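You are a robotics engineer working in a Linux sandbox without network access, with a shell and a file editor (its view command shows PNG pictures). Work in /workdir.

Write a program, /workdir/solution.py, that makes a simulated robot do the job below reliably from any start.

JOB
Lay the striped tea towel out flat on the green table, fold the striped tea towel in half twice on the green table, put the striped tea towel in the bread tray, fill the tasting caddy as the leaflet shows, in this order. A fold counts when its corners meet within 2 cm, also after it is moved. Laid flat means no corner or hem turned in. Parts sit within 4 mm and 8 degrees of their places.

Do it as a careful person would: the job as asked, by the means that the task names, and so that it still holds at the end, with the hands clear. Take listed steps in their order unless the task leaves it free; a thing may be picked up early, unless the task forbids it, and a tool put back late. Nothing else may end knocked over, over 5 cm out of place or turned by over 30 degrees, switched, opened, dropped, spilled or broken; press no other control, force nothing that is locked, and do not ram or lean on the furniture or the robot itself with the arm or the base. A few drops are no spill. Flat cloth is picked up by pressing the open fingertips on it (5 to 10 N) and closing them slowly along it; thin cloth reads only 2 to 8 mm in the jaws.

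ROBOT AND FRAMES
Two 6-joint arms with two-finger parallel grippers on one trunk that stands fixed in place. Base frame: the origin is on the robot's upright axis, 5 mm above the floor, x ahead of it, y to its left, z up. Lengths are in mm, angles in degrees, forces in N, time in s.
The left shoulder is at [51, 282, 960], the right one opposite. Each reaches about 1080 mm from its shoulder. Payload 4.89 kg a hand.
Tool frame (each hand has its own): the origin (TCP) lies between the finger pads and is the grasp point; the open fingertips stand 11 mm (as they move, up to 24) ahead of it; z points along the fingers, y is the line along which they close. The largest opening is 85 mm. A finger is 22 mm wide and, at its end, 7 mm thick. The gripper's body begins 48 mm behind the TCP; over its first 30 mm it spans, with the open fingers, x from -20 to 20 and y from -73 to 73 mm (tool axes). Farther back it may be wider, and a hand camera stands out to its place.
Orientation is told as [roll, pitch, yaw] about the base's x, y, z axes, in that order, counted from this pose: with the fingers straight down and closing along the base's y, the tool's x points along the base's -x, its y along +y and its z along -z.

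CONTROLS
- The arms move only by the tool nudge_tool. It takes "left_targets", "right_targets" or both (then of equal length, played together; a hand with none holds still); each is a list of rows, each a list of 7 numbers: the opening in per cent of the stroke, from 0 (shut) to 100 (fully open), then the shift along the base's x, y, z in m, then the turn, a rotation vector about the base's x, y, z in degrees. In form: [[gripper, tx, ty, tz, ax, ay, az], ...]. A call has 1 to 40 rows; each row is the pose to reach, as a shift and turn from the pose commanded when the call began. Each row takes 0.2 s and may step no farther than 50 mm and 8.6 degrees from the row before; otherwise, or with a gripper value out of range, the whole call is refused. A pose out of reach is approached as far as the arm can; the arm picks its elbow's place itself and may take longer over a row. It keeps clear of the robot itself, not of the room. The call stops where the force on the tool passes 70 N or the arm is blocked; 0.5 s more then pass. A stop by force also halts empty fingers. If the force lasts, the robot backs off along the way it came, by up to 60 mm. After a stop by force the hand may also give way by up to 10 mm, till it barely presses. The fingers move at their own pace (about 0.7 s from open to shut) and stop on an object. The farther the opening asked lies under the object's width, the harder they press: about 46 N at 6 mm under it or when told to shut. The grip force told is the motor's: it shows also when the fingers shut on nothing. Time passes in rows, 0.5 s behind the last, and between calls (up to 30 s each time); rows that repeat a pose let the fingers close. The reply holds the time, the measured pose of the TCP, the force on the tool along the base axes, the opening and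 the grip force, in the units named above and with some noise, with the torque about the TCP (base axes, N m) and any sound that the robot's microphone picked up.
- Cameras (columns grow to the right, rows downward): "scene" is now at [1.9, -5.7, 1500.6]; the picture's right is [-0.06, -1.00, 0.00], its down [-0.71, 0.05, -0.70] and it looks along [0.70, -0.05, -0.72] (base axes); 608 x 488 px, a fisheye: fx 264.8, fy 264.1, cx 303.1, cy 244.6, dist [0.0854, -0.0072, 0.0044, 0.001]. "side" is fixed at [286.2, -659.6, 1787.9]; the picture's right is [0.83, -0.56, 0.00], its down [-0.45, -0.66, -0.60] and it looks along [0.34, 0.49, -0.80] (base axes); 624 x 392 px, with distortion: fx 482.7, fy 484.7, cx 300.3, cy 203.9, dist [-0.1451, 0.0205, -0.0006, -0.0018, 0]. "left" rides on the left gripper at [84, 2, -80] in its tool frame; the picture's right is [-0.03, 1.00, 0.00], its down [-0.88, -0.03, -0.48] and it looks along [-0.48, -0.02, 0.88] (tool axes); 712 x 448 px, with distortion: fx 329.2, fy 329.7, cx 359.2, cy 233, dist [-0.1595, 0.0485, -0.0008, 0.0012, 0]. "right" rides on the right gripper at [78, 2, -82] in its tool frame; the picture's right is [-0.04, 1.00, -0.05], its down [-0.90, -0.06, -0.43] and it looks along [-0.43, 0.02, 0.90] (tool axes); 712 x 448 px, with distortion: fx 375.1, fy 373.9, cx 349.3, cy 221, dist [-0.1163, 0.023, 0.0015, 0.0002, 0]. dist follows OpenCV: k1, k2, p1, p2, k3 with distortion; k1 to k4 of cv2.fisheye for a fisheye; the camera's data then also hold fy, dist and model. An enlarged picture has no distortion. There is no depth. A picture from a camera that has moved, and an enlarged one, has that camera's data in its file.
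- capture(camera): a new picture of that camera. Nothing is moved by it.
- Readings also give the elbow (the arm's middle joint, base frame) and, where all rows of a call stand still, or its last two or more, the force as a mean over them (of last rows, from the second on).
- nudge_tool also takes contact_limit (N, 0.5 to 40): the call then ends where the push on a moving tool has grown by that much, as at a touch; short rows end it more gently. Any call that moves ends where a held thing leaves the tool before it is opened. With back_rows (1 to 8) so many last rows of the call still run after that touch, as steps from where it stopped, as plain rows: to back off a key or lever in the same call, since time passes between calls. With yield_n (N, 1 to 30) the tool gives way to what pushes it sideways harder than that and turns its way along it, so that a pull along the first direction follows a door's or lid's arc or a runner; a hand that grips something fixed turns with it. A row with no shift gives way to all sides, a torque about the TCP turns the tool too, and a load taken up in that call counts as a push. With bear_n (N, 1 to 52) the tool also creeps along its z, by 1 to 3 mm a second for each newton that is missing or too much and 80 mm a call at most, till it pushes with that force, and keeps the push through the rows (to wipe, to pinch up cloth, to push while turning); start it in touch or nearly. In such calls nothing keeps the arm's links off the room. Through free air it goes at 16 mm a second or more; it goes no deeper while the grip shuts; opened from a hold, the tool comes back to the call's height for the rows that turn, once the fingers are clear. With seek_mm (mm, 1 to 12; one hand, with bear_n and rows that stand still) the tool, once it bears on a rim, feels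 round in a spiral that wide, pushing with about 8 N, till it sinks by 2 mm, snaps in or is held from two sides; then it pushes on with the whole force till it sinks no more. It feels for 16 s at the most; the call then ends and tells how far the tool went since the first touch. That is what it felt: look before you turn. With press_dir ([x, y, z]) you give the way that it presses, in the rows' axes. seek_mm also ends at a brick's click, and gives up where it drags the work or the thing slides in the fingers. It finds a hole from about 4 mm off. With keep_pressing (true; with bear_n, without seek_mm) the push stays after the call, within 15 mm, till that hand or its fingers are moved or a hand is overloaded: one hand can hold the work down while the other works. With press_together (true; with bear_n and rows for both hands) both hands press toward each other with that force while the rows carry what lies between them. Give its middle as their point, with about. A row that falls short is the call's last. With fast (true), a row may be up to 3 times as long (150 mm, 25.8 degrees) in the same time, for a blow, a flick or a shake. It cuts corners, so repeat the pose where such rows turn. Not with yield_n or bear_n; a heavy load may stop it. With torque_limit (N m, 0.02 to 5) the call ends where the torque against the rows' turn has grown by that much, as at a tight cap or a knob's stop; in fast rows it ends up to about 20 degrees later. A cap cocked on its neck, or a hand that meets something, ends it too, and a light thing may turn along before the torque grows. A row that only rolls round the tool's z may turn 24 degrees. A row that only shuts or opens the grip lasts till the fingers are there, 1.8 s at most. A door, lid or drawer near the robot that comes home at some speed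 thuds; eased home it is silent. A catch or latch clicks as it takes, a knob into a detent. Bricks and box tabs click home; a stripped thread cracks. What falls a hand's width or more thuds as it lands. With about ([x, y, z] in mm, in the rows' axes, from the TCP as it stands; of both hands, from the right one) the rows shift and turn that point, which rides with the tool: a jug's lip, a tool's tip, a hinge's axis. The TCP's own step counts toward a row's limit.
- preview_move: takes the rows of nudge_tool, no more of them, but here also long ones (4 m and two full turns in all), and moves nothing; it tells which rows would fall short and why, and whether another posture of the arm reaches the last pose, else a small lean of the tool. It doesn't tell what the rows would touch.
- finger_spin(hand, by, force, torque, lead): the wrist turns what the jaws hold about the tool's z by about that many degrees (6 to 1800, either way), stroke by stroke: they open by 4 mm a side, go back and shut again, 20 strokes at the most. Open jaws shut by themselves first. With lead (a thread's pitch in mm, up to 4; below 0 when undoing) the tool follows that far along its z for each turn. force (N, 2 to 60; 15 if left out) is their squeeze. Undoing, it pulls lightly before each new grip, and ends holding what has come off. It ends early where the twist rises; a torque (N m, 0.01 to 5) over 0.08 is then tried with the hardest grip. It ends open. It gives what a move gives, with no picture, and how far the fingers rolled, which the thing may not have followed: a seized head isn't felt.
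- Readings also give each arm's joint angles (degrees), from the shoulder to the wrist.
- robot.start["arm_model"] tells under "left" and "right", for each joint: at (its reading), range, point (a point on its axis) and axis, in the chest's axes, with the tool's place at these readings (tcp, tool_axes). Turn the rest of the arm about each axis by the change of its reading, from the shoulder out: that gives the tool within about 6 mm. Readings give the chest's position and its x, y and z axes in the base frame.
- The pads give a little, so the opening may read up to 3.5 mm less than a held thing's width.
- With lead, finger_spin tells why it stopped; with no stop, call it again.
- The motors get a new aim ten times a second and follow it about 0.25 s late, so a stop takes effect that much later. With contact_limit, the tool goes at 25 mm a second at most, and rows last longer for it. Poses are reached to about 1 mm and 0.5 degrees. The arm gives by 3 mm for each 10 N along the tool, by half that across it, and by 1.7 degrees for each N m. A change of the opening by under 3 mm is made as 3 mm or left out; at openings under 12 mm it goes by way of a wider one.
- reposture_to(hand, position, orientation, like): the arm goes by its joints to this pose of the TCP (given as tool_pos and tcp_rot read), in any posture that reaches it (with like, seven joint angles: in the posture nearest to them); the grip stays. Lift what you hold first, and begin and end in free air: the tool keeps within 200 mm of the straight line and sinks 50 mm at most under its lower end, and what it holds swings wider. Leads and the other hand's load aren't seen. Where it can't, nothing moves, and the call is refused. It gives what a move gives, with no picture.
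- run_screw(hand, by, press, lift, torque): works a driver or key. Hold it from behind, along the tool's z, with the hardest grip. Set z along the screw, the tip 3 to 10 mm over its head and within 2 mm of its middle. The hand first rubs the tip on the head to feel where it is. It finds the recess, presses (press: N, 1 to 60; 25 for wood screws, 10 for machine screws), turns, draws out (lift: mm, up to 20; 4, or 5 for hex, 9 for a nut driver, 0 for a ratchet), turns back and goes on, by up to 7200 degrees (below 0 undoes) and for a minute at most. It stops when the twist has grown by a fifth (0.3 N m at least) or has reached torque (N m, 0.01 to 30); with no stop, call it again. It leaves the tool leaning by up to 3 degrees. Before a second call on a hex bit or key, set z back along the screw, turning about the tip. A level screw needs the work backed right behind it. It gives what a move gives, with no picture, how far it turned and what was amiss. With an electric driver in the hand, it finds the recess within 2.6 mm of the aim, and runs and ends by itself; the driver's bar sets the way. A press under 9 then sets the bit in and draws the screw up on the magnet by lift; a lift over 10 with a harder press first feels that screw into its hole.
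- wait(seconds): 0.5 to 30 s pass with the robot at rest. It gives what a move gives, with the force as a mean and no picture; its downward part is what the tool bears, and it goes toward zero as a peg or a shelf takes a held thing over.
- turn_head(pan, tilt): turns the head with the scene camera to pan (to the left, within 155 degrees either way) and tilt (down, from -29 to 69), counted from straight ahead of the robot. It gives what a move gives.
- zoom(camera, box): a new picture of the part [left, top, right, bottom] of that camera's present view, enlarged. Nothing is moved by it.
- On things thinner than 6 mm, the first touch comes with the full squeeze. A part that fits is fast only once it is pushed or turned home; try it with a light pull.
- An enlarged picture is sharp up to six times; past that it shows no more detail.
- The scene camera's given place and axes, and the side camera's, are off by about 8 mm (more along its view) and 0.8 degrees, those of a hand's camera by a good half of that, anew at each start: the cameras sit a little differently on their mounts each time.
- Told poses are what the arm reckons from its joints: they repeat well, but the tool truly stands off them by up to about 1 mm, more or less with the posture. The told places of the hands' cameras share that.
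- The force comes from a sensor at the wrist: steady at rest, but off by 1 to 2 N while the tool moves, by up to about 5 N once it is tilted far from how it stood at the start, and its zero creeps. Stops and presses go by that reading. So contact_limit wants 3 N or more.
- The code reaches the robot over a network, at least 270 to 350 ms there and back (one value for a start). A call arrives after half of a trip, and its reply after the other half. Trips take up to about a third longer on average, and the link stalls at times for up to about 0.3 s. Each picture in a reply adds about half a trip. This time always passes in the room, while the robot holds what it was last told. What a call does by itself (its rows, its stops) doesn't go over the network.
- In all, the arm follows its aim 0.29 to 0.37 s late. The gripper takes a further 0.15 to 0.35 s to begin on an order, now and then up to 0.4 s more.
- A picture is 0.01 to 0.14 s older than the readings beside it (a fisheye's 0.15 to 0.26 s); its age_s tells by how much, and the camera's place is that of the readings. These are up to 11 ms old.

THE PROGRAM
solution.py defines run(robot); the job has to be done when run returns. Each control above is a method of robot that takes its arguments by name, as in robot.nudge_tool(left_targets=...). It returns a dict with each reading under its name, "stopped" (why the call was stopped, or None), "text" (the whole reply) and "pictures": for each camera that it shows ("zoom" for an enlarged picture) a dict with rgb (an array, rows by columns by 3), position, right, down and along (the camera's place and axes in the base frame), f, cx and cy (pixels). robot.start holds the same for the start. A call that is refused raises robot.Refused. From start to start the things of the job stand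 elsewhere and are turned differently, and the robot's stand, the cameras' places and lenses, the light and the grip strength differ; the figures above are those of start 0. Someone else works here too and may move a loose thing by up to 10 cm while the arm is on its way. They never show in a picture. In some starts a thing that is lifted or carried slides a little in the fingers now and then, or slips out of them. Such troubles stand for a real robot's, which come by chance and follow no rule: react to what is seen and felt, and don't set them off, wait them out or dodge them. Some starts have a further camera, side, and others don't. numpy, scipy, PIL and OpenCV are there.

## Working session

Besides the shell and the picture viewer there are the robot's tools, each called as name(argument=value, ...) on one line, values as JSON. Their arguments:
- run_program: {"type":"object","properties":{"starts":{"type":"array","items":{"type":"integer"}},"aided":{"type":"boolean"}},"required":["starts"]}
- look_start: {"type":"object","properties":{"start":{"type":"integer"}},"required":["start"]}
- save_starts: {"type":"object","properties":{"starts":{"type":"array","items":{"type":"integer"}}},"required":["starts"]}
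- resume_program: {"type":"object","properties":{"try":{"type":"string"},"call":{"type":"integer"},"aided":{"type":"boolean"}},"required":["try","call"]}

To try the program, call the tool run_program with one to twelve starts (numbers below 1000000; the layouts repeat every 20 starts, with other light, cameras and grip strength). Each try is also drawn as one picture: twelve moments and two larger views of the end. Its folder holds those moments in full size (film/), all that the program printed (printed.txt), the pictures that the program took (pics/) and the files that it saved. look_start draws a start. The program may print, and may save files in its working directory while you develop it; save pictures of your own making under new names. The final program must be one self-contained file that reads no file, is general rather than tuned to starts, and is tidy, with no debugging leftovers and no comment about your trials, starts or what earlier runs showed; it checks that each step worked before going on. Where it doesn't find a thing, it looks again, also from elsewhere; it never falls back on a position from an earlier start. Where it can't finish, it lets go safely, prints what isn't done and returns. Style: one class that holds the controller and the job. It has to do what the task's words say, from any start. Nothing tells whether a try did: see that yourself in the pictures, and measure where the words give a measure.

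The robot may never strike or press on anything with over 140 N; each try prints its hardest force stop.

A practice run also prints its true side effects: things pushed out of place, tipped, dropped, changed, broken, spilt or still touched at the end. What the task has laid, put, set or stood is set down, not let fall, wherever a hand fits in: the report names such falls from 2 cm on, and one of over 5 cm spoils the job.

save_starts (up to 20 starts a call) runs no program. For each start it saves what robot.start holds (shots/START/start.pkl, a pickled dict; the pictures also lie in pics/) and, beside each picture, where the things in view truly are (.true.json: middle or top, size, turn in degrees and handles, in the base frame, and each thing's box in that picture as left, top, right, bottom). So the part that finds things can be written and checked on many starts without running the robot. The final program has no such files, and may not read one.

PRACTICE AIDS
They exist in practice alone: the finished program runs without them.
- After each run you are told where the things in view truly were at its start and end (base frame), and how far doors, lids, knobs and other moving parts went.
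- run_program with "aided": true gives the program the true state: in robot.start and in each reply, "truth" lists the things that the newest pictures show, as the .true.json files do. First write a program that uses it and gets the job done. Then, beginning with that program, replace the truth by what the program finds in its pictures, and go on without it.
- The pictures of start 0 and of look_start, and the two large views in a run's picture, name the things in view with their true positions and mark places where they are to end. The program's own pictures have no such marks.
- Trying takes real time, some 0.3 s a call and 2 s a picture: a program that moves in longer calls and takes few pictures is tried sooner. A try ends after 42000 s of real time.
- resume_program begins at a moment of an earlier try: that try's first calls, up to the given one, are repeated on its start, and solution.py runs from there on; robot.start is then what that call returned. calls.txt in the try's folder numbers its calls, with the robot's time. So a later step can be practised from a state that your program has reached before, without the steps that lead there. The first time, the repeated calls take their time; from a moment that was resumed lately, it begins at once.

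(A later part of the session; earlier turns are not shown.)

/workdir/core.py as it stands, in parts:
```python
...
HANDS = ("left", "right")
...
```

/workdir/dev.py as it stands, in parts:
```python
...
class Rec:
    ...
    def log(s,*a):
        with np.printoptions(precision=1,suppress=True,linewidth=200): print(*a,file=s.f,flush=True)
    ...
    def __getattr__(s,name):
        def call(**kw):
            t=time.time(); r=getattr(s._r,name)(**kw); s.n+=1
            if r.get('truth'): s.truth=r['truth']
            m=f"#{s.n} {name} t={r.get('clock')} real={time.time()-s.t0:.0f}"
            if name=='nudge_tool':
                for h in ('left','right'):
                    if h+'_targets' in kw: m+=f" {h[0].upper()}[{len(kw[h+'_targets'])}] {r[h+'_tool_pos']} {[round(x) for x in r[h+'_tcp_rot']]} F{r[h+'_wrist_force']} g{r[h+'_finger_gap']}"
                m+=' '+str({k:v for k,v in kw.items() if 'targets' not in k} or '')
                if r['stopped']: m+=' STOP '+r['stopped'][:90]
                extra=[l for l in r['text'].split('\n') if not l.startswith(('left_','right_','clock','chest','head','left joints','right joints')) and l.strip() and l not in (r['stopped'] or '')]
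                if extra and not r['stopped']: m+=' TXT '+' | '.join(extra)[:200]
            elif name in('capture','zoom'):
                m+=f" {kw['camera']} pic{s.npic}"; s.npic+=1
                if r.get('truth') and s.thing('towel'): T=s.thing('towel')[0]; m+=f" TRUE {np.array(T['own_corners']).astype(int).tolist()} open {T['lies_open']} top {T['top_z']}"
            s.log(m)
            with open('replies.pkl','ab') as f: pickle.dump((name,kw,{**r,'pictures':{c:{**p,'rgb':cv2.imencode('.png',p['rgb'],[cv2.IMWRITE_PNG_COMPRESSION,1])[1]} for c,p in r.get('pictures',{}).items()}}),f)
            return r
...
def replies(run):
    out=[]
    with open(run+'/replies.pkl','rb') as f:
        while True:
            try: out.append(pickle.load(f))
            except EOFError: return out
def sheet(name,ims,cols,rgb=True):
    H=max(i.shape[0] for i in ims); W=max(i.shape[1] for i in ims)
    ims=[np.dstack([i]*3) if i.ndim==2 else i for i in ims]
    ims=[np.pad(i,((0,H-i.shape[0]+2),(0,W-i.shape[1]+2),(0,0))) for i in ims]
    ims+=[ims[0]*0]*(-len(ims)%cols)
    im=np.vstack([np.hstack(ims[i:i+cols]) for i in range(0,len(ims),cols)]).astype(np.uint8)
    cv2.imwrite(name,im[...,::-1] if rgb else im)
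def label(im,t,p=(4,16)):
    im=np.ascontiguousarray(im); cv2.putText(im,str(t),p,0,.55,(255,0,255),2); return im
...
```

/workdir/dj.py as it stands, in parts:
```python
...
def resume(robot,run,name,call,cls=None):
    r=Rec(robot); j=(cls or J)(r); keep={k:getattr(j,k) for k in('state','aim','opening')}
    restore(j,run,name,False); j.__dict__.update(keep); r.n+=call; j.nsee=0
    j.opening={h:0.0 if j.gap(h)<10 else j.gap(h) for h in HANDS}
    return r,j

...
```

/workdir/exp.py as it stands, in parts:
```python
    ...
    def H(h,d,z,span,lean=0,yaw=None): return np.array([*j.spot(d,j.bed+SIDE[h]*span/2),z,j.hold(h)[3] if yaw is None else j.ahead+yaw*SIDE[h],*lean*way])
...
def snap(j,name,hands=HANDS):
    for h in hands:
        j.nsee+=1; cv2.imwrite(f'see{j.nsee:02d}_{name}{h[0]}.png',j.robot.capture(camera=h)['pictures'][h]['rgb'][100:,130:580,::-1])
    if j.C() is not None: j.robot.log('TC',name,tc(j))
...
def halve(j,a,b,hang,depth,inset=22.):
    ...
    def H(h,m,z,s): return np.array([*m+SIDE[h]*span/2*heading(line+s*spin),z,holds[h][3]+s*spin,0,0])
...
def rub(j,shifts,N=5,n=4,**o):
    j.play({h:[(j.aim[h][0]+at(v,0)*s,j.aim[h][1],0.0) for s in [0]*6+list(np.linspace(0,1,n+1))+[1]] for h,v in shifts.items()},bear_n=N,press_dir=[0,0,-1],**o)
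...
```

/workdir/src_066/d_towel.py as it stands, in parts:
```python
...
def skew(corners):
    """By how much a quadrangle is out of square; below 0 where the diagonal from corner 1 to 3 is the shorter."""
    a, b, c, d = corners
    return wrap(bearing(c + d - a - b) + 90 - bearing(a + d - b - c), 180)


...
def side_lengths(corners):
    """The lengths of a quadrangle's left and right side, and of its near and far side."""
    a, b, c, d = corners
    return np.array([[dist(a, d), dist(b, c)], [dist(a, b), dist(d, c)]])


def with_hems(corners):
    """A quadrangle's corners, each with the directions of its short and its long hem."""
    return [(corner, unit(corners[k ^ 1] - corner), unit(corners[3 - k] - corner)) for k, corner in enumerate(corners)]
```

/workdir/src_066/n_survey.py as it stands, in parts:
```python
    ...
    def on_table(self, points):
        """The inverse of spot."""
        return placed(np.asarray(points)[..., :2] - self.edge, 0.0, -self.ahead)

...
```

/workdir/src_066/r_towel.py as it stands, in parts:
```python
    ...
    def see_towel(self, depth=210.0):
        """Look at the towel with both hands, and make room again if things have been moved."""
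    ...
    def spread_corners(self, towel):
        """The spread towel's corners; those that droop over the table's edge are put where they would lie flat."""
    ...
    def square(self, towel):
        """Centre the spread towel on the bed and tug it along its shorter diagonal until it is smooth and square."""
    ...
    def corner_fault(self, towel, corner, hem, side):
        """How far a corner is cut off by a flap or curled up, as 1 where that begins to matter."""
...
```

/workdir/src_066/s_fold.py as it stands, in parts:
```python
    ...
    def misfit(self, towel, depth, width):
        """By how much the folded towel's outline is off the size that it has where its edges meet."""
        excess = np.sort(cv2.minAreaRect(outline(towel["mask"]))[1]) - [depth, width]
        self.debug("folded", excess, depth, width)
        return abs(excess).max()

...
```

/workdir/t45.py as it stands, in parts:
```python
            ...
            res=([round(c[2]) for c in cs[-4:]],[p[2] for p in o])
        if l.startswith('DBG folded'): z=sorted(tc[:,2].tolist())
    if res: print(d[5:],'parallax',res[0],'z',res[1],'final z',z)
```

View /workdir/v/a.png

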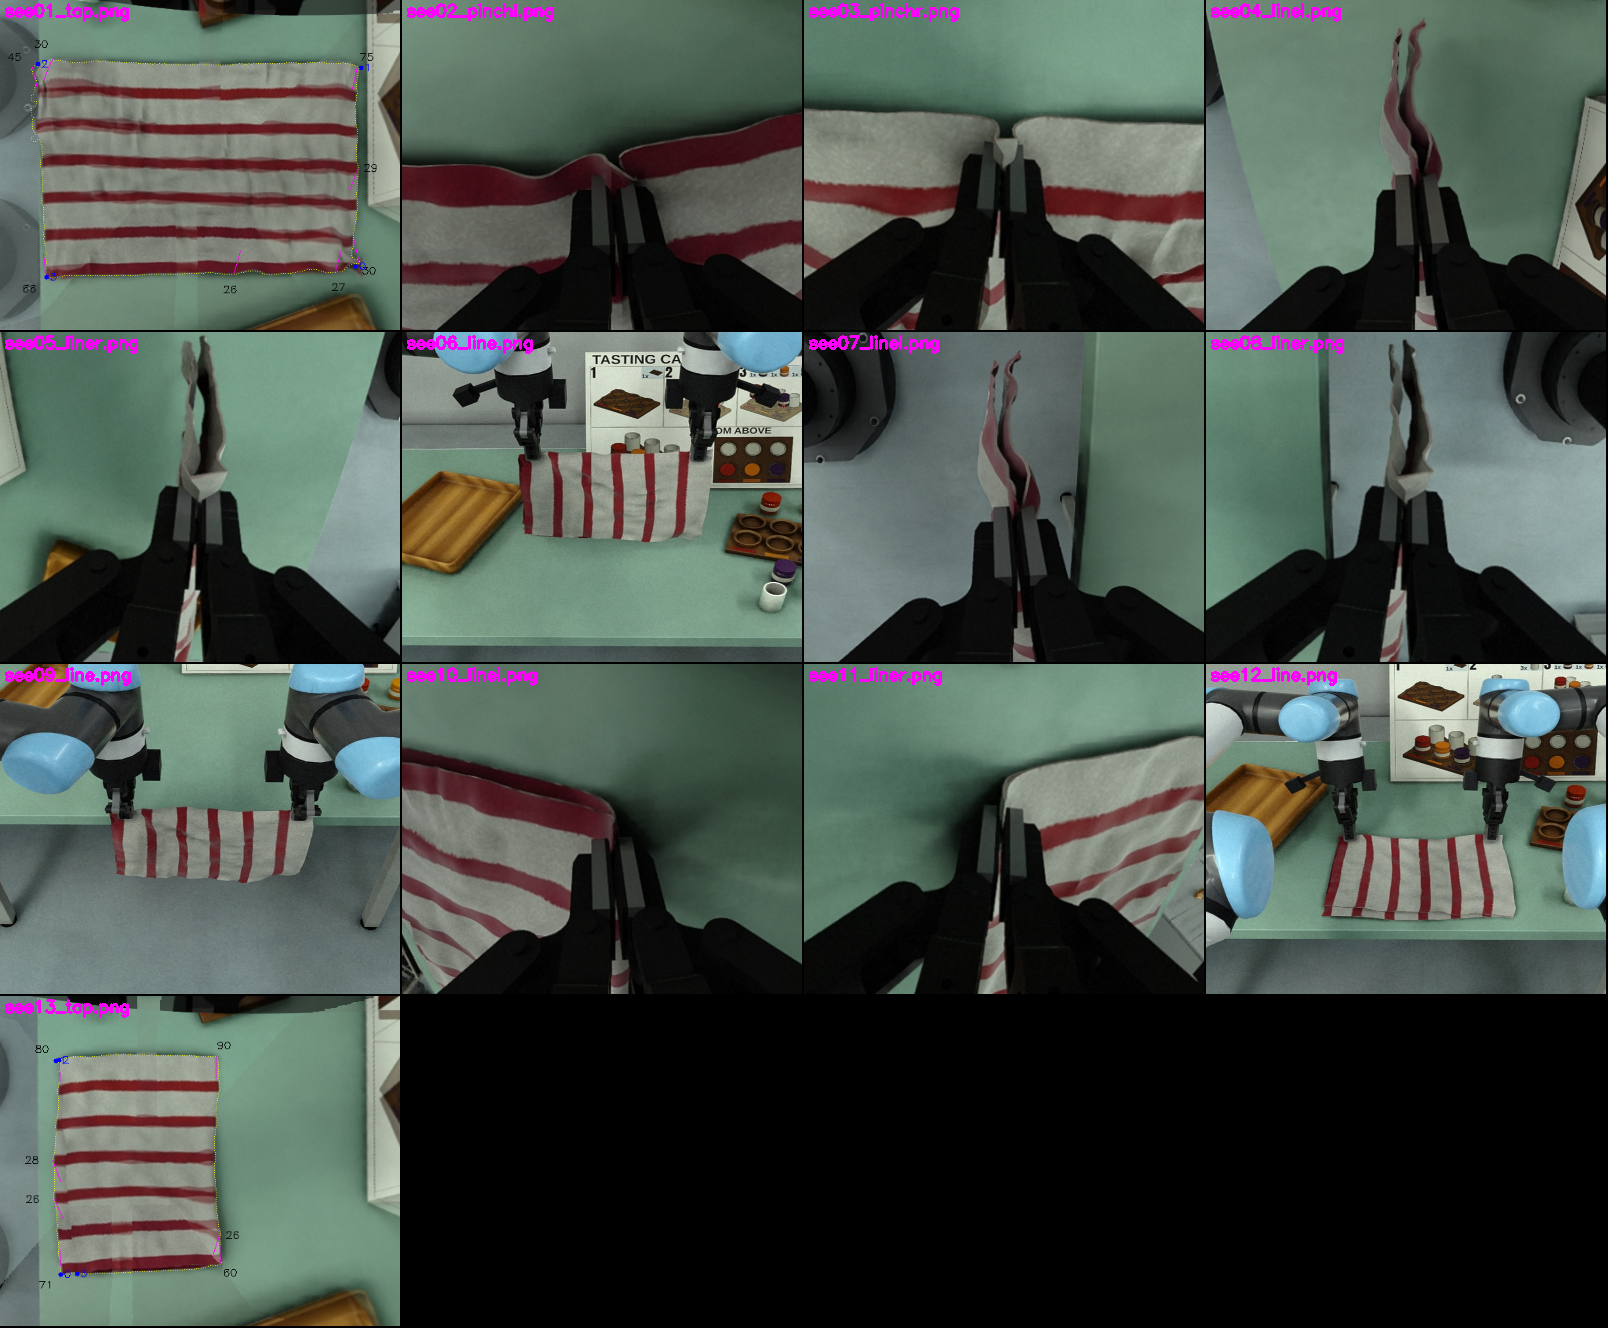

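```bash
cd /workdir && cat > t46.py <<'EOF'
import re,glob,ast,numpy as np
np.set_printoptions(precision=0,suppress=True,linewidth=200)
for f in sorted(glob.glob('runs/0[4-6]*/log.txt')):
    L=open(f).read().split('\n')
    tc=None; sp=None; pend=None; lay=''
    for l in L:
        if l.startswith('TC top') and '[[' in l:
            m=re.match(r'TC top (\[\[.*?\]\]) \[([\d.]+)',l); C=np.array(ast.literal_eval(m.group(1)),float); op=float(m.group(2))
            if pend is not None:
                C0,op0,sp0,lay0=pend; pend=None
                o=np.argsort(C0[:,0]); n=sorted(o[:2],key=lambda k:-C0[k,1]); fa=sorted(o[2:],key=lambda k:-C0[k,1])
                ls=[np.linalg.norm((C0[a]-C0[b])[:2]) for a,b in zip(n,fa)]; ws=[np.linalg.norm((C0[a[0]]-C0[a[1]])[:2]) for a in(n,fa)]
                d=[C[a]-C[b] for a,b in zip(n,fa)]
                if op<0.7 and op0>0.85: print(f[5:-8].replace('start',''),lay0,'true L',np.array(ls),'W',np.array(ws),op0,'z',C0[n+fa,2],'seen',sp0,'off x',np.array([d[0][0],d[1][0]]),'y',np.array([d[0][1],d[1][1]]))
            tc=(C,op)
        if l.startswith('DBG spread?'):
            a=ast.literal_eval(l[12:]); sp=np.r_[a[0],a[1]] if len(a)>2 and isinstance(a[0],list) else None
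        if l.startswith('>> lay_out'): lay='lay'
        if l.startswith('>> unfurl'): lay='unf'
        if l.startswith('>> halve') and tc: pend=(*tc,sp,lay)
EOF
python3 t46.py | tail -62
```

```text
051_45 lay true L [411. 406.] W [289. 287.] 0.98 z [ 3.  2.  2. 11.] seen [412. 415. 293. 296.] off x [0. 1.] y [-4. -3.]
051_46 lay true L [411. 408.] W [285. 281.] 0.98 z [2. 5. 2. 4.] seen [406. 408. 297. 288.] off x [5. 2.] y [-2. -2.]
051_53 lay true L [409. 411.] W [287. 291.] 0.99 z [1. 3. 1. 4.] seen [413. 419. 286. 291.] off x [0. 2.] y [-1. -2.]
051_54 lay true L [412. 403.] W [289. 291.] 0.97 z [1. 1. 9. 9.] seen [411. 409. 292. 294.] off x [ 0. -3.] y [3. 7.]
051_54 lay true L [405. 414.] W [292. 286.] 0.99 z [1. 2. 5. 3.] seen [410. 414. 294. 298.] off x [-2.  2.] y [ 4. -2.]
055_55 lay true L [405. 412.] W [292. 292.] 0.99 z [4. 1. 7. 1.] seen [412. 415. 293. 296.] off x [0. 0.] y [0. 0.]
055_56 lay true L [404. 413.] W [276. 291.] 0.97 z [17.  1.  3.  6.] seen [411. 416. 292. 291.] off x [ 4. -4.] y [-1.  9.]
055_57 lay true L [413. 399.] W [288. 292.] 0.98 z [ -7. -17.   0.   7.] seen [415. 395. 293. 295.] off x [  0. -36.] y [16. 24.]
055_60 lay true L [414. 403.] W [284. 287.] 0.98 z [1. 1. 7. 4.] seen [413. 419. 294. 298.] off x [0. 4.] y [2. 8.]
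058_61 unf true L [400. 401.] W [285. 276.] 0.92 z [ 8.  2. 18.  2.] seen [406. 409. 285. 284.] off x [-2.  6.] y [8. 6.]
058_62 unf true L [405. 399.] W [290. 282.] 0.97 z [ 5.  2.  2. 14.] seen [413. 406. 290. 292.] off x [ 9. -2.] y [0. 0.]
058_63 unf true L [414. 400.] W [287. 288.] 0.97 z [2. 1. 4. 2.] seen [412. 420. 293. 291.] off x [3. 1.] y [-3. -6.]
058_64 lay true L [411. 409.] W [273. 290.] 0.98 z [10. 12.  0.  4.] seen [419. 410. 281. 297.] off x [-1.  2.] y [-7.  9.]
058_65 lay true L [398. 410.] W [284. 286.] 0.96 z [14.  1.  1.  1.] seen [405. 402. 294. 293.] off x [ 3. -1.] y [1. 1.]
058_66 unf true L [411. 406.] W [292. 279.] 0.95 z [5. 1. 2. 1.] seen [403. 414. 295. 290.] off x [0. 4.] y [10. -1.]
058_67 lay true L [398. 402.] W [281. 285.] 0.93 z [ 7. -1.  1.  1.] seen [398. 414. 282. 291.] off x [30. -4.] y [ 6. 12.]
058_67 lay true L [401. 407.] W [279. 290.] 0.96 z [13. -3.  1.  1.] seen [406. 412. 289. 295.] off x [25. -1.] y [-1.  9.]
058_68 unf true L [394. 408.] W [274. 287.] 0.92 z [15.  1.  3.  5.] seen [393. 403. 284. 289.] off x [7. 2.] y [-6. 10.]
058_68 unf true L [400. 397.] W [281. 287.] 0.94 z [22.  1.  2.  4.] seen [403. 398. 287. 288.] off x [7. 3.] y [-6. -3.]
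058_70 unf true L [416. 404.] W [288. 288.] 0.98 z [1. 2. 1. 8.] seen [411. 418. 288. 293.] off x [2. 4.] y [-3.  0.]
059_71 lay true L [413. 403.] W [288. 288.] 0.98 z [ -2. -19.   1.   1.] seen [416. 397. 293. 294.] off x [-2.  1.] y [ 1. -2.]
059_72 lay true L [410. 404.] W [277. 293.] 0.97 z [ 4.  1.  1. 14.] seen [412. 418. 290. 292.] off x [-2.  5.] y [-1.  9.]
059_73 lay true L [406. 411.] W [285. 290.] 0.97 z [ 1.  1. 10.  1.] seen [412. 411. 292. 289.] off x [3. 2.] y [4. 7.]
059_73 unf true L [408. 403.] W [282. 280.] 0.94 z [ 1. 12.  1.  7.] seen [393. 404. 284. 292.] off x [1. 4.] y [-1. -1.]
059_73 lay true L [405. 413.] W [284. 292.] 0.98 z [ 3.  1. 11.  1.] seen [411. 413. 293. 294.] off x [4. 2.] y [-1.  4.]
059_74 unf true L [410. 398.] W [286. 285.] 0.94 z [1. 3. 1. 4.] seen [398. 413. 279. 295.] off x [33.  2.] y [ 7. 12.]
059_74 lay true L [404. 398.] W [277. 278.] 0.91 z [14.  4.  1.  1.] seen [408. 392. 292. 280.] off x [ -2. -11.] y [-1. -9.]
059_74 lay true L [412. 411.] W [287. 290.] 0.99 z [1. 1. 1. 5.] seen [420. 414. 295. 294.] off x [2. 2.] y [4. 9.]
059_75 lay true L [410. 413.] W [288. 289.] 0.98 z [1. 2. 1. 1.] seen [416. 413. 297. 293.] off x [2. 1.] y [3. 5.]
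059_76 unf true L [413. 409.] W [285. 283.] 0.97 z [0. 0. 0. 0.] seen [417. 407. 293. 292.] off x [2. 2.] y [ 2. -4.]
059_77 lay true L [412. 406.] W [285. 287.] 0.97 z [ -5. -14.   1.   6.] seen [410. 394. 293. 293.] off x [-1. -2.] y [6. 3.]
059_78 lay true L [406. 405.] W [291. 286.] 0.98 z [ 1.  1.  1. 16.] seen [418. 410. 296. 294.] off x [0. 2.] y [7. 3.]
059_79 unf true L [402. 405.] W [283. 284.] 0.94 z [19.  1. 17.  3.] seen [407. 405. 288. 278.] off x [7. 1.] y [-6. -1.]
059_79 lay true L [411. 404.] W [283. 290.] 0.97 z [ 3.  5.  1. 20.] seen [412. 414. 283. 298.] off x [0. 0.] y [-8.  3.]
059_80 unf true L [413. 412.] W [286. 288.] 0.98 z [4. 1. 1. 2.] seen [408. 415. 290. 290.] off x [-2.  5.] y [-1.  7.]
059_87 lay true L [413. 392.] W [284. 293.] 0.98 z [  1. -14.   1.  10.] seen [416. 407. 292. 294.] off x [-1.  0.] y [1. 4.]
059_89 lay true L [404. 412.] W [283. 287.] 0.96 z [12.  1. 20.  7.] seen [420. 403. 288. 292.] off x [ 6. -1.] y [-7.  0.]
069_99  true L [394. 412.] W [284. 265.] 0.92 z [ 1.  1. 22.  2.] seen None off x [21.  4.] y [-1. -1.]
```

```bash
cd /workdir && cat > t47.py <<'EOF'
import sys
from dev import *
import re
np.set_printoptions(precision=2,suppress=True,linewidth=200)
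for run in sorted(glob.glob('runs/05[589]_start*'))+['runs/069_start99']:
    L=open(run+'/log.txt').read().split('\n')
    R=None
    for i,l in enumerate(L):
        if l.startswith('>> pinch') :
            n=int(re.match(r'#(\d+)',L[i-1]).group(1))
            if R is None:
                R=replies(run); n0=int(re.match(r'#(\d+)',[x for x in L if x.startswith('#')][0]).group(1))
            name,kw,r=R[n-n0]
            nxt=next((x for x in L[i:i+40] if x.startswith('DBG folded')),'')
            up=next((x for x in L[i:i+12] if x.startswith('TC up')),'')
            print(run[5:].replace('start',''),n,[h[0] for h in('left','right') if h+'_targets' in kw],'dt %.0f'%(r['clock']-R[n-n0-1][2]['clock']),*[(np.array(r[h+'_ft_torque'][:2]),np.array(r[h+'_wrist_force']),r[h+'_finger_gap'],np.array(r[h+'_tcp_rot'][:2])) for h in('left','right')][0],'|',*[(np.array(r[h+'_ft_torque'][:2]),r[h+'_finger_gap']) for h in('left','right')][1],nxt[11:26])
EOF
python3 t47.py
```

```text
055_55 282 ['l', 'r'] dt 5 [0.   0.09] [-1.6  1.1 11.8] 2.1 [ 0.3 -0.2] | [-0.13  0.01] 2.1 [[-0.3, 0.5, 0.
055_56 344 ['l', 'r'] dt 15 [0.13 0.06] [-1.8 -0.3  9.4] 1.9 [0.  0.1] | [-0.05 -0.04] 1.9 [[-2.8, 0.1, 3.
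055_57 219 ['l', 'r'] dt 15 [0.08 0.06] [ 0.9 -1.7  9. ] 2.0 [ 0.2 -0.2] | [0.01 0.07] 2.0 [[2.1, 9.2, 12.
055_60 261 ['l', 'r'] dt 14 [0.02 0.05] [0.4 0.  8.7] 2.7 [0.4 0.3] | [-0.1  -0.01] 1.9 [[1.2, 1.1, 0.1
058_61 212 ['l', 'r'] dt 23 [0.03 0.02] [ 0.1  0.6 11.5] 2.5 [0.4 0.1] | [-0.05  0.01] 2.0 [[9.2, 11.0], 2
058_61 371 ['l'] dt 10 [-0.16  0.03] [ 0.5 -0.2 10.6] 3.1 [-0.1 -0.4] | [-0.04  0.  ] 84.8 
058_62 202 ['l', 'r'] dt 14 [0.14 0.02] [-0.4  0.2  9.5] 2.4 [0.2 0. ] | [-0.06  0.02] 6.0 [[5.4, 7.4], 20
058_62 361 ['l'] dt 6 [ 0.18 -0.06] [-1.   1.8 10.1] 4.0 [ 0.1 -0.3] | [0.14 0.09] 85.2 
058_63 350 ['l', 'r'] dt 9 [-0.04 -0.06] [-0.2 -1.3  9.1] 2.9 [ 0.5 -0.1] | [-0.12 -0.01] 2.4 [[6.5, 10.3], 2
058_64 252 ['l', 'r'] dt 9 [0.02 0.06] [-0.4  0.6 11.2] 2.8 [0.4 0.3] | [-0.01  0.07] 7.1 [[2.4, 9.1], 20
058_65 350 ['l', 'r'] dt 17 [ 0.04 -0.02] [1.1 0.1 9.7] 2.1 [0.3 0.2] | [-0.08  0.08] 2.1 [[9.0, 4.3], 20
058_66 132 ['l', 'r'] dt 10 [ 0.12 -0.09] [-0.2 -0.1  9.3] 2.5 [0.3 0.1] | [-0.09  0.12] 2.1 [[8.9, 5.6], 20
058_67 420 ['l', 'r'] dt 23 [ 0.06 -0.09] [-0.2 -1.5  9.6] 2.4 [ 0.1 -0.1] | [-0.01 -0.05] 1.9 [[14.6, 14.2], 
058_67 622 ['l', 'r'] dt 19 [ 0.18 -0.15] [-1.   0.3 10.7] 1.9 [0. 0.] | [-0.18 -0.07] 1.9 [[4.7, 7.9], 20
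058_68 296 ['l', 'r'] dt 14 [0.08 0.06] [0.9 0.7 9.8] 3.2 [0.2 0.3] | [-0.03  0.12] 2.1 [[10.4, 12.2], 
058_68 503 ['l', 'r'] dt 10 [-0.01  0.24] [2.1 0.6 8.9] 2.1 [0.3 0. ] | [-0.08  0.1 ] 2.1 [[9.5, 10.9], 2
058_70 165 ['l', 'r'] dt 10 [0.08 0.05] [1.  0.3 8.8] 4.0 [0.2 0.1] | [-0.26 -0.13] 5.1 [[8.1, 9.5], 20
059_71 190 ['l', 'r'] dt 9 [0.05 0.04] [ 0.5 -0.6  9.8] 4.0 [0.2 0.4] | [-0.05 -0.04] 6.5 [[4.2, 4.3], 20
059_72 264 ['l', 'r'] dt 9 [-0.01 -0.01] [-0.4  0.5 10.3] 1.9 [0.4 0.1] | [-0.06  0.04] 2.5 [[3.1, 5.2], 20
059_73 212 ['l', 'r'] dt 10 [ 0.08 -0.07] [-0.4  0.4 10.5] 1.9 [0.2 0. ] | [-0.13 -0.08] 1.9 [[7.6, 13.1], 2
059_73 446 ['l', 'r'] dt 14 [0.1  0.16] [-1.2  0.9 10.9] 1.9 [0.1 0. ] | [-0.1   0.03] 2.4 [[14.5, 10.0], 
059_73 598 ['l', 'r'] dt 14 [0.12 0.06] [-0.4  0.3 10.2] 2.9 [ 0.3 -0.2] | [-0.13  0.09] 1.9 [[8.4, 8.1], 20
059_74 162 ['l', 'r'] dt 10 [ 0.05 -0.06] [-0.4  0.2  9.9] 6.1 [0.1 0.1] | [-0.09 -0.04] 2.9 [[18.8, 18.1], 
059_74 500 ['l', 'r'] dt 9 [-0.03  0.06] [2.4 1.  9.3] 2.4 [0.4 0. ] | [-0.02  0.  ] 7.2 [[11.9, 14.4], 
059_74 652 ['l', 'r'] dt 9 [-0.09  0.01] [ 0.6 -0.9  9.7] 2.9 [ 0.3 -0.1] | [-0.04 -0.09] 7.2 [[5.2, 9.5], 21
059_75 224 ['l', 'r'] dt 18 [ 0.02 -0.03] [ 0.3  1.1 10.6] 2.0 [0.2 0. ] | [-0.21  0.  ] 2.4 [[5.6, 9.1], 20
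059_76 248 ['l', 'r'] dt 19 [0.06 0.05] [-2.1  0.6 10.4] 2.2 [ 0.1 -0.3] | [-0.08  0.07] 2.9 [[5.4, 4.7], 20
059_77 205 ['l', 'r'] dt 23 [-0.01  0.03] [-0.1  1.4 10.8] 2.0 [0.2 0.2] | [-0.09  0.03] 2.3 [[5.5, 8.2], 20
059_78 258 ['l', 'r'] dt 20 [ 0.16 -0.12] [ 0.2 -0.9  9.8] 2.9 [ 0.4 11.9] | [-0.05  0.08] 2.9 [[5.3, 4.9], 20
059_79 249 ['l', 'r'] dt 18 [ 0.03 -0.01] [-2.9  0.1 11.3] 2.7 [0.  0.3] | [-0.11 -0.03] 2.0 [[7.9, 12.9], 2
059_79 411 ['l', 'r'] dt 15 [ 0.03 -0.05] [0.4 0.  9.2] 2.0 [0.4 0.3] | [-0.17  0.12] 2.0 [[2.8, 9.6], 20
059_80 136 ['l', 'r'] dt 10 [-0.08  0.14] [ 0.1  1.2 11.1] 2.8 [0.4 0.2] | [-0.05 -0.02] 2.8 [[7.7, 9.0], 20
059_87 175 ['l', 'r'] dt 9 [ 0.03 -0.02] [-1.  -0.9  9.9] 2.3 [ 0.5 -0.1] | [-0.11 -0.05] 2.3 [[3.3, 6.0], 20
059_89 196 ['l', 'r'] dt 19 [-0.02  0.27] [1.7 1.4 9.3] 2.1 [0.  0.2] | [-0.09  0.06] 2.1 [[5.3, 7.9], 20
069_99 815 ['l', 'r'] dt 15 [0.17 0.01] [-0.6 -0.4 10.4] 1.9 [ 0.4 -0.1] | [-0.2 -0.2] 1.9 [[12.3, 12.3], 
```

```bash
cd /workdir && cat > solution.py <<'EOF'
import sys; sys.path.insert(0,"/workdir")
from exp import *
class K(J):
    def pinch(s,holds,op):
        r=super().pinch(holds,op); snap(s,'pinch'); return r
def show(j):
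    t=j.see_towel(); Q=j.spread_corners(t); j.robot.log('Q',j.on_table(Q).round().tolist(),skew(Q),side_lengths(Q).ravel(),[j.corner_fault(t,*c) for c in with_hems(Q)]); return t,Q
def run(robot):
    r,j=resume(robot,'068_start99','room',806,K)
    j.things_moved=lambda v:False
    t,Q=show(j)
    L=side_lengths(Q)[0]; k=int(L.argmin()); H=with_hems(Q)
    ends=[H[3],H[0]] if k==0 else [H[1],H[2]]
    j.rub({h:[c+35*hem+(45-w)*side for w in (0,14)] for h,(c,hem,side) in zip(HANDS,ends)})
    t,Q=show(j)
    t=j.square(t)
    t,Q=show(j)
    length,width=side_lengths(Q).mean(axis=1)
    j.halve(t); t=j.see_towel(130.); j.misfit(t,length/2,width)
EOF
cat > sv.sh <<'EOF'
grep -v "capture\|STATE\|zoom\|^>>\|DBG corner" runs/$1/log.txt | cut -c1-${2:-230}; python3 - <<EOP
from dev import *
fs=sorted(glob.glob('runs/$1/see*.png')); 
ims=[label(cv2.resize(cv2.imread(f),(400,330)),os.path.basename(f)) for f in fs]
sheet('v/a.png',ims,4,False)
EOP
EOF
```

```text
(no output)
```

resume_program(try="066_start99", call=806, aided=true)

```text
start 99: the program ran to its end; ended at 2460 s after 36 calls; force stops 0; side effects: none; picture: runs/070_start99/film.png
truly, at the start (base frame, mm): striped tea towel middle [780.0, 21.0, 757.0], its own corners [[863.0, 33.0, 755.0], [838.0, 64.0, 759.0], [640.0, -31.0, 735.0], [763.0, 54.0, 753.0]], 18% lying open; green table top [881.0, 33.0, 734.0], turned -90.0 degrees; bread tray top [883.0, 256.0, 740.0], turned -110.0 degrees; strawberry jam jar middle [925.0, -302.0, 755.0], turned 150.0 degrees; spoon pot middle [652.0, -252.0, 757.0], turned -173.0 degrees; marmalade jar middle [918.0, -116.0, 755.0], turned -145.0 degrees; spoon pot middle [677.0, -339.0, 757.0], turned -153.0 degrees; blueberry jam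 jar middle [960.0, -225.0, 755.0], turned 166.0 degrees; spoon pot middle [769.0, -141.0, 757.0], turned 175.0 degrees; bread tray middle [883.0, 256.0, 750.0], turned -110.0 degrees; plain mini bagel middle [693.0, -472.0, 746.0], turned -113.0 degrees; tasting caddy middle [823.0, -301.0, 745.0], turned -108.0 degrees
truly, at the end (base frame, mm): striped tea towel middle [711.0, -18.0, 737.0], its own corners [[619.0, 131.0, 735.0], [611.0, -154.0, 735.0], [614.0, -163.0, 735.0], [619.0, 125.0, 741.0]], 49% lying open; green table top [881.0, 33.0, 734.0], turned -90.0 degrees; bread tray top [887.0, 287.0, 740.0], turned -111.0 degrees; strawberry jam jar middle [925.0, -302.0, 755.0], turned 150.0 degrees; spoon pot middle [652.0, -252.0, 757.0], turned -173.0 degrees; marmalade jar middle [919.0, -377.0, 755.0], turned 159.0 degrees; spoon pot middle [677.0, -339.0, 757.0], turned -153.0 degrees; blueberry jam jar middle [716.0, -283.0, 755.0], turned 176.0 degrees; spoon pot middle [619.0, -363.0, 757.0], turned 160.0 degrees; tasting caddy middle [823.0, -301.0, 745.0], turned -108.0 degrees; bread tray middle [887.0, 287.0, 750.0], turned -111.0 degrees
```

```bash
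cd /workdir && sh sv.sh 070_start99
```

```text
#809 nudge_tool t=2374.6 real=4 L[6] [790.1, 82.8, 1045.2] [0, 0, -91] F[0.0, -0.4, -2.3] g14.1 R[6] [778.7, -121.7, 1044.1] [0, 0, 89] F[-0.9, 0.8, 0.0] g14.1 
TC top [[412, 85, 22], [422, -180, 2], [10, -190, 1], [18, 94, 1]] [0.92, 756.0]
Q [[19.0, 93.0], [3.0, -193.0], [416.0, -186.0], [411.0, 91.0]] 1.4011010438080405 [392.7 413.6 285.7 276.9] [np.float64(0.0), np.float64(0.39458084136268423), np.float64(0.2803481030462951), np.float64(0.30303030303030304)]
#812 nudge_tool t=2377.9 real=8 L[1] [790.1, 82.8, 1045.3] [0, 0, -91] F[0.2, 0.0, -1.9] g0.0 R[1] [778.7, -121.7, 1044.1] [0, 0, 89] F[-0.8, 0.8, -0.4] g0.0 
#813 nudge_tool t=2381.5 real=12 L[12] [938.6, 90.4, 773.7] [10, -4, -91] F[-0.9, -1.1, -0.3] g0.0 R[12] [636.9, 93.5, 771.9] [0, 0, 89] F[-0.2, 0.7, -0.6] g0.0 
#814 nudge_tool t=2384.4 real=22 L[10] [950.5, 89.6, 759.9] [10, -4, -91] F[-8.5, -0.4, 10.5] g0.0 R[10] [626.7, 94.3, 759.3] [0, 0, 89] F[5.8, -0.2, 8.7] g0.0 {'bear_n': 10, 'press_dir': [0, 0, -1]}
#815 nudge_tool t=2386.5 real=27 L[3] [952.5, 89.8, 813.6] [10, -4, -91] F[0.1, -1.0, -1.0] g14.1 R[3] [623.1, 94.2, 814.1] [0, 0, 89] F[-0.6, 0.2, -0.5] g14.1 
#816 nudge_tool t=2390.1 real=30 L[13] [789.4, 83.8, 1045.3] [0, 0, -91] F[0.0, -0.6, -1.3] g14.1 R[13] [778.9, -121.4, 1044.3] [0, 0, 90] F[-0.9, 0.8, 0.4] g14.1 
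TC top [[416, 88, 20], [421, -180, 2], [14, -185, 1], [25, 96, 1]] [0.91, 754.0]
Q [[21.0, 96.0], [12.0, -189.0], [413.0, -187.0], [418.0, 89.0]] 1.21231363311648 [397.1 401.6 285.3 275.9] [np.float64(0.0), np.float64(0.6604952866265836), np.float64(0.29204800954987187), np.float64(0.7686032894688439)]
#819 nudge_tool t=2393.3 real=35 L[1] [789.4, 83.8, 1045.4] [0, 0, -91] F[0.1, -0.6, -1.2] g0.0 R[1] [778.9, -121.4, 1044.2] [0, 0, 90] F[-0.8, 0.9, 0.2] g0.0 
#820 nudge_tool t=2396.4 real=39 L[10] [653.5, 90.3, 770.8] [0, 0, -91] F[-0.7, 0.0, -1.2] g0.0 R[10] [927.7, -113.6, 772.7] [-4, -1, 90] F[-0.9, 1.3, 0.6] g0.0 
#821 nudge_tool t=2400.0 real=52 L[13] [648.4, 87.3, 759.4] [0, 0, -91] F[2.7, -2.3, 10.5] g0.0 R[13] [938.0, -120.8, 759.4] [-4, -1, 90] F[-2.5, 3.4, 8.9] g0.0 {'bear_n': 10, 'press_dir': [0, 0, -1]}
#822 nudge_tool t=2402.1 real=57 L[3] [646.4, 88.6, 813.6] [0, 0, -91] F[0.1, 0.3, -1.1] g14.1 R[3] [938.2, -121.3, 813.0] [-4, -1, 90] F[-0.3, 1.2, -0.9] g14.1 
#823 nudge_tool t=2405.2 real=59 L[11] [789.7, 83.5, 1045.8] [0, 0, -91] F[-0.7, -0.8, -1.3] g14.1 R[11] [778.2, -121.1, 1043.9] [0, 0, 89] F[-0.8, 0.7, -0.2] g14.1 
TC top [[414, 93, 17], [430, -184, 2], [18, -194, 1], [19, 90, 1]] [0.94, 751.0]
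#826 nudge_tool t=2408.9 real=64 L[6] [789.7, 83.5, 1045.9] [0, 0, -91] F[-0.8, -0.8, -1.3] g14.1 R[6] [778.2, -121.1, 1043.8] [0, 0, 89] F[-0.5, 1.0, -0.4] g14.1 
TC top [[414, 93, 17], [430, -184, 2], [18, -194, 1], [19, 90, 1]] [0.94, 751.0]
Q [[17.0, 91.0], [16.0, -196.0], [422.0, -190.0], [418.0, 92.0]] 0.1909299057940217 [401.5 405.2 287.1 282.1] [np.float64(0.0), np.float64(0.6362963236982144), np.float64(0.2656852823233182), np.float64(0.6261410336449559)]
#829 nudge_tool t=2413.2 real=70 L[7] [784.1, 140.8, 882.2] [0, 0, -90] F[0.5, -1.3, -1.8] g40.0 R[7] [781.7, -172.2, 882.0] [0, 0, 89] F[-1.2, 1.1, -0.7] g40.0 
#831 nudge_tool t=2415.8 real=73 L[6] [794.2, 106.0, 770.0] [0, 0, -90] F[-0.8, -0.8, -2.2] g40.0 R[6] [792.5, -136.1, 770.9] [0, 0, 89] F[-1.4, 1.3, 0.0] g40.0 
#832 nudge_tool t=2434.8 real=137 L[13] [795.0, 105.9, 760.0] [0, 0, -90] F[0.3, -0.8, 10.0] g1.9 R[13] [792.8, -136.2, 759.7] [0, 0, 90] F[0.3, 0.8, 9.0] g1.9 {'bear_n': 10, 'press_dir': [0, 0, -1]}
TC pinch [[400, 97, 17], [412, -183, 2], [36, -194, 1], [41, 93, 1]]
DBG pinched [[1.9, 1.9]]
#835 nudge_tool t=2440.3 real=166 L[17] [792.2, 106.4, 1002.9] [0, 0, -91] F[-0.9, -0.3, -1.5] g1.9 R[17] [790.8, -137.5, 1003.8] [0, 0, 90] F[-0.7, 0.5, -0.6] g1.9 
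DBG up []
#836 nudge_tool t=2446.0 real=189 L[23] [530.9, 107.1, 827.9] [0, 0, -91] F[-0.8, -1.5, -0.9] g1.9 R[23] [528.3, -136.2, 828.5] [0, 0, 90] F[-1.3, 0.3, -0.5] g1.9 
#837 nudge_tool t=2451.4 real=216 L[21] [816.2, 105.0, 764.3] [-24, -4, -90] F[0.5, -1.0, -1.3] g1.9 R[21] [814.4, -141.1, 763.7] [26, -3, 89] F[-0.9, -0.5, -0.3] g1.9 
#838 nudge_tool t=2452.9 real=223 L[3] [816.2, 105.1, 768.2] [-23, -4, -90] F[-1.0, -0.6, -2.0] g21.8 R[3] [814.5, -141.2, 767.8] [26, -3, 89] F[-0.9, -0.8, -1.1] g21.8 
#839 nudge_tool t=2455.4 real=228 L[7] [836.5, 109.7, 857.1] [-17, -6, -90] F[-0.6, -0.6, -1.6] g21.8 R[7] [837.9, -145.1, 857.6] [19, -5, 89] F[-0.6, -0.9, -0.5] g21.8 
#840 nudge_tool t=2458.3 real=231 L[10] [710.2, 84.2, 1045.7] [0, 0, -91] F[-0.5, -1.3, -1.3] g14.1 R[10] [698.8, -119.8, 1044.0] [0, 0, 90] F[-1.4, 1.2, -0.5] g14.1 
TC top [[43, 94, 1], [38, -191, 1], [41, -200, 1], [43, 88, 7]] [0.49, 745.0]
DBG folded [[8.3, 14.4], 201.68, 284.61]
```

View /workdir/v/a.png

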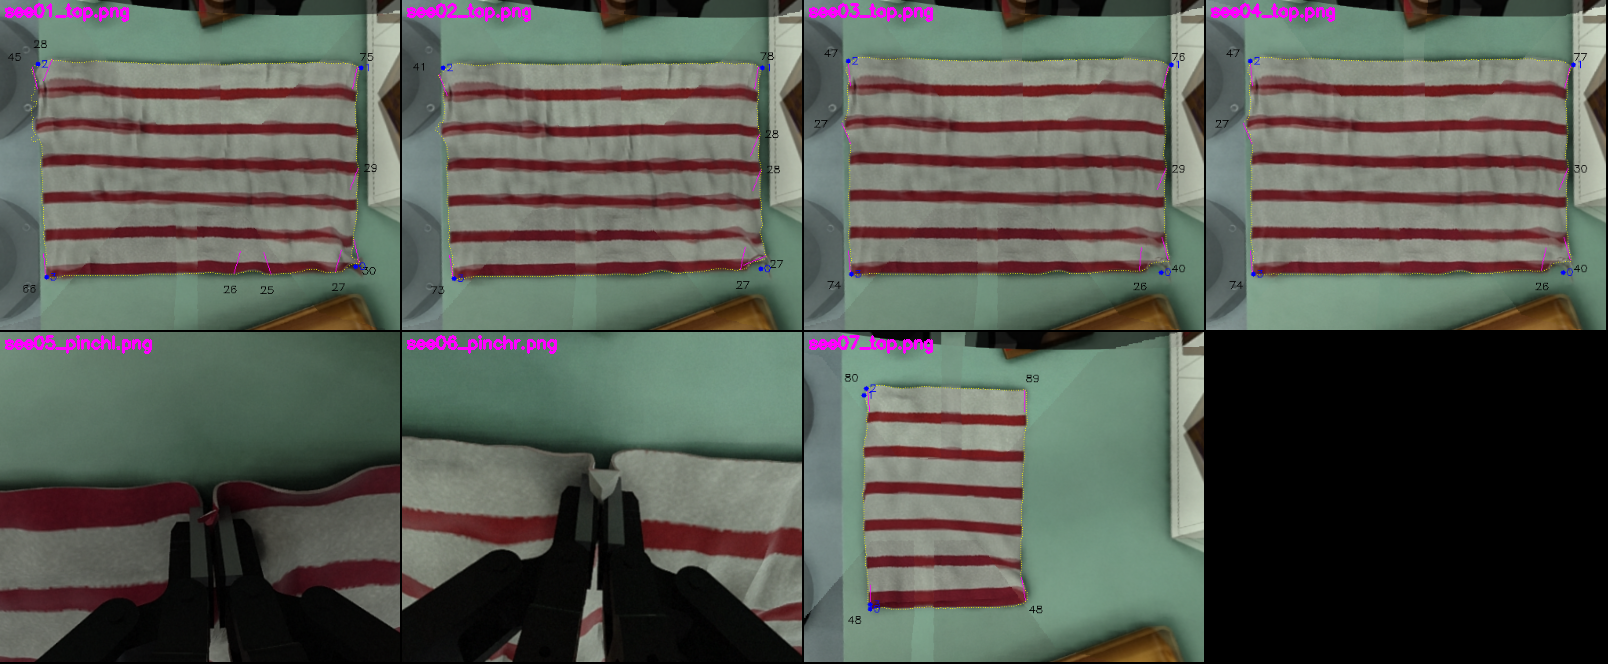

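```bash
cd /workdir && cat > fin.py <<'EOF'
import numpy as np,itertools
D={91:([[709,542,745],[709,538,756],[712,542,748],[711,538,746]],744,-81),
92:([[683,468,748],[683,459,747],[684,461,745],[686,460,751]],745,-97),
93:([[724,409,768],[713,406,754],[716,412,761],[719,407,767]],753,-109),
94:([[787,516,742],[773,515,751],[776,514,747],[780,513,744]],741,-149),
95:([[687,325,751],[678,316,759],[683,327,755],[682,326,753]],750,-98),
96:([[678,377,751],[692,376,743],[682,391,742],[682,376,748]],736,-76),
97:([[699,267,768],[703,270,755],[705,274,756],[701,269,763]],746,-67),
98:([[709,301,755],[711,292,772],[703,296,759],[712,299,757]],752,-39),
100:([[720,467,746],[719,452,751],[717,464,754],[720,466,741]],740,-126),
101:([[825,494,746],[814,482,751],[821,487,745],[819,485,744]],740,-111),
102:([[699,393,755],[695,389,758],[692,392,764],[697,392,753]],746,-103)}
def show(k,C,z,a):
    C=np.array(C,float); t=np.radians(a+90); R=np.array([[np.cos(t),np.sin(t),0],[-np.sin(t),np.cos(t),0],[0,0,1]])
    P=(C-np.r_[C[:,:2].mean(0),z])@R.T; o=np.argsort(P[:,2])
    print(k,o,'along',P[o,0].round(),'across',P[o,1].round(),'z',P[o,2],'max3d %.1f max2d %.1f'%tuple(max(np.linalg.norm((p-q)[:n]) for p,q in itertools.combinations(C,2)) for n in(3,2)))
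if __name__=='__main__':
    for k,v in D.items(): show(k,*v)
EOF
python3 fin.py; cat folds.py; python3 folds.py 059 | cut -c1-220 | head -40
```

```text
91 [0 3 2 1] along [-1.  0.  2. -2.] across [ 2. -2.  2. -2.] z [ 1.  2.  4. 12.] max3d 11.7 max2d 5.0
92 [2 1 0 3] along [ 0. -1. -2.  2.] across [-1. -3.  6. -2.] z [0. 2. 3. 6.] max3d 9.1 max2d 9.0
93 [1 2 3 0] along [-4. -3.  1.  6.] across [-4.  3. -1.  2.] z [ 1.  8. 14. 15.] max3d 18.1 max2d 11.4
94 [0 3 2 1] along [ 3.  2. -1. -4.] across [ 8.  0. -3. -5.] z [ 1.  3.  6. 10.] max3d 16.7 max2d 14.0
95 [0 3 2 1] along [ 4. -1.  0. -3.] across [ 2.  2.  4. -8.] z [1. 3. 5. 9.] max3d 15.0 max2d 12.7
96 [2 1 3 0] along [ 1.  7. -2. -6.] across [11. -6. -4. -2.] z [ 6.  7. 12. 15.] max3d 18.1 max2d 18.0
97 [1 2 3 0] along [ 1.  4. -1. -4.] across [-0.  3. -1. -2.] z [ 9. 10. 17. 22.] max3d 15.1 max2d 9.2
98 [0 3 2 1] along [ 3.  4. -4. -2.] across [ 2. -1.  4. -5.] z [ 3.  5.  7. 20.] max3d 19.3 max2d 9.5
100 [3 0 1 2] along [-1. -2.  6. -3.] across [ 4.  4. -8.  0.] z [ 1.  6. 11. 14.] max3d 17.2 max2d 15.0
101 [3 2 0 1] along [ 0.  1.  2. -4.] across [-2.  0.  8. -7.] z [ 4.  5.  6. 11.] max3d 17.0 max2d 16.3
102 [3 0 1 2] along [ 1.  3. -0. -4.] across [ 1.  2. -3. -0.] z [ 7.  9. 12. 18.] max3d 12.1 max2d 7.1
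import sys,glob,numpy as np,itertools
for d in sorted(sum((glob.glob('runs/'+a+'*') for a in sys.argv[1:]),[])):
    out=[];tc=None;pin=before=''
    for l in open(d+'/log.txt'):
        if ' TRUE ' in l: C=np.array(eval(l.split('TRUE')[1].split('open')[0])); o=l.split('open')[1].split()[0]
        if l.startswith('TC top'): tc=np.array(eval(l[7:].split(']]')[0]+']]'))
        if l.startswith('DBG pinched'): pin=l[12:].strip(); before=o
        if l.startswith(('DBG folded','DBG tray','END')):
            D=lambda a,b:round(np.linalg.norm(C[a]-C[b]))
            s=f"{l.split()[1]} {before+' '+pin if 'fold' in l else ''} open {o} 03:{D(0,3)} 12:{D(1,2)} 01:{D(0,1)} 23:{D(2,3)} 02:{D(0,2)} 13:{D(1,3)} {l[11:].split(']')[0] if 'fold' in l else ''}"
            if 'fold' in l and D(0,1)<100:
                top=[1,2] if near in(1,2) else [0,3]; s+=f" top-bottom {(2*tc[top].mean(0)-2*tc.mean(0)).round().tolist()}"
            out.append(s)
        if l.startswith('DBG down'): near=tc[:,0].argmin()
    print(d[5:]); print('  '+'\n  '.join(out))
059_start71
  folded 0.98 [[4.0, 6.5]] open 0.5 03:4 12:2 01:290 23:288 02:289 13:289 [[4.2, 4.3
  folded 0.5 [[2.8, 2.8]] open 0.26 03:3 12:6 01:7 23:5 02:3 13:9 [[6.7, 3.4 top-bottom [4.0, -2.0, 4.0]
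  tray  open 0.26 03:4 12:6 01:7 23:5 02:4 13:8 
  done  open 0.26 03:4 12:6 01:7 23:5 02:4 13:8 
059_start72
  folded 0.97 [[1.9, 2.5]] open 0.51 03:5 12:11 01:281 23:292 02:291 13:282 [[3.1, 5.2
  folded 0.5 [[2.5, 2.5]] open 0.26 03:3 12:10 01:13 23:16 02:14 13:13 [[9.8, 2.4 top-bottom [-5.0, -4.0, 12.0]
  tray  open 0.26 03:4 12:11 01:13 23:13 02:10 13:14 
  done  open 0.26 03:4 12:11 01:13 23:13 02:10 13:14 
059_start73
  folded 0.97 [[1.9, 1.9]] open 0.5 03:8 12:5 01:294 23:290 02:297 13:287 [[7.6, 13.1
  folded 0.94 [[1.9, 2.4]] open 0.5 03:2 12:14 01:290 23:290 02:289 13:291 [[14.5, 10.0
  folded 0.98 [[2.9, 1.9]] open 0.5 03:5 12:7 01:295 23:289 02:293 13:291 [[8.4, 8.1
  folded 0.48 [[2.4, 2.4]] open 0.26 03:3 12:5 01:8 23:5 02:5 13:8 [[5.1, 6.0 top-bottom [3.0, -3.0, 4.0]
  tray  open 0.25 03:4 12:4 01:7 23:5 02:3 13:6 
  done  open 0.25 03:4 12:4 01:7 23:5 02:3 13:6 
059_start74
  folded 0.94 [[6.1, 2.9]] open 0.51 03:34 12:12 01:294 23:288 02:282 13:300 [[18.8, 18.1
  folded 0.91 [[2.4, 7.2]] open 0.49 03:14 12:8 01:292 23:284 02:292 13:283 [[11.9, 14.4
  folded 0.99 [[2.9, 7.2]] open 0.5 03:4 12:9 01:290 23:295 02:299 13:286 [[5.2, 9.5
  folded 0.49 [[2.9, 2.9]] open 0.27 03:5 12:6 01:10 23:17 02:14 13:12 [[7.9, 2.9 top-bottom [3.0, -2.0, 12.0]
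  tray  open 0.25 03:3 12:4 01:9 23:14 02:12 13:11 
  done  open 0.25 03:3 12:4 01:9 23:14 02:12 13:11 
059_start75
  folded 0.98 [[2.0, 2.4]] open 0.5 03:6 12:4 01:294 23:291 02:297 13:289 [[5.6, 9.1
  folded 0.5 [[2.4, 2.0]] open 0.26 03:4 12:4 01:12 23:9 02:12 13:10 [[5.0, 6.8 top-bottom [-3.0, -2.0, 10.0]
  tray  open 0.24 03:4 12:4 01:8 23:6 02:9 13:6 
  done  open 0.24 03:4 12:4 01:8 23:6 02:9 13:6 
059_start76
  folded 0.97 [[2.2, 2.9]] open 0.5 03:5 12:3 01:285 23:290 02:286 13:289 [[5.4, 4.7
  folded 0.51 [[2.5, 2.5]] open 0.25 03:6 12:2 01:7 23:8 02:6 13:10 [[7.1, 4.1 top-bottom [4.0, -2.0, 6.0]
  tray  open 0.26 03:5 12:1 01:8 23:7 02:7 13:9 
  done  open 0.26 03:5 12:1 01:8 23:7 02:7 13:9 
059_start77
  folded 0.97 [[2.0, 2.3]] open 0.51 03:6 12:4 01:292 23:288 02:294 13:286 [[5.5, 8.2
  folded 0.5 [[2.3, 2.3]] open 0.26 03:6 12:5 01:9 23:10 02:9 13:12 [[6.6, 5.7 top-bottom [1.0, -4.0, 8.0]
  tray  open 0.26 03:5 12:4 01:11 23:11 02:11 13:13 
  done  open 0.26 03:5 12:4 01:11 23:11 02:11 13:13 
059_start78
```

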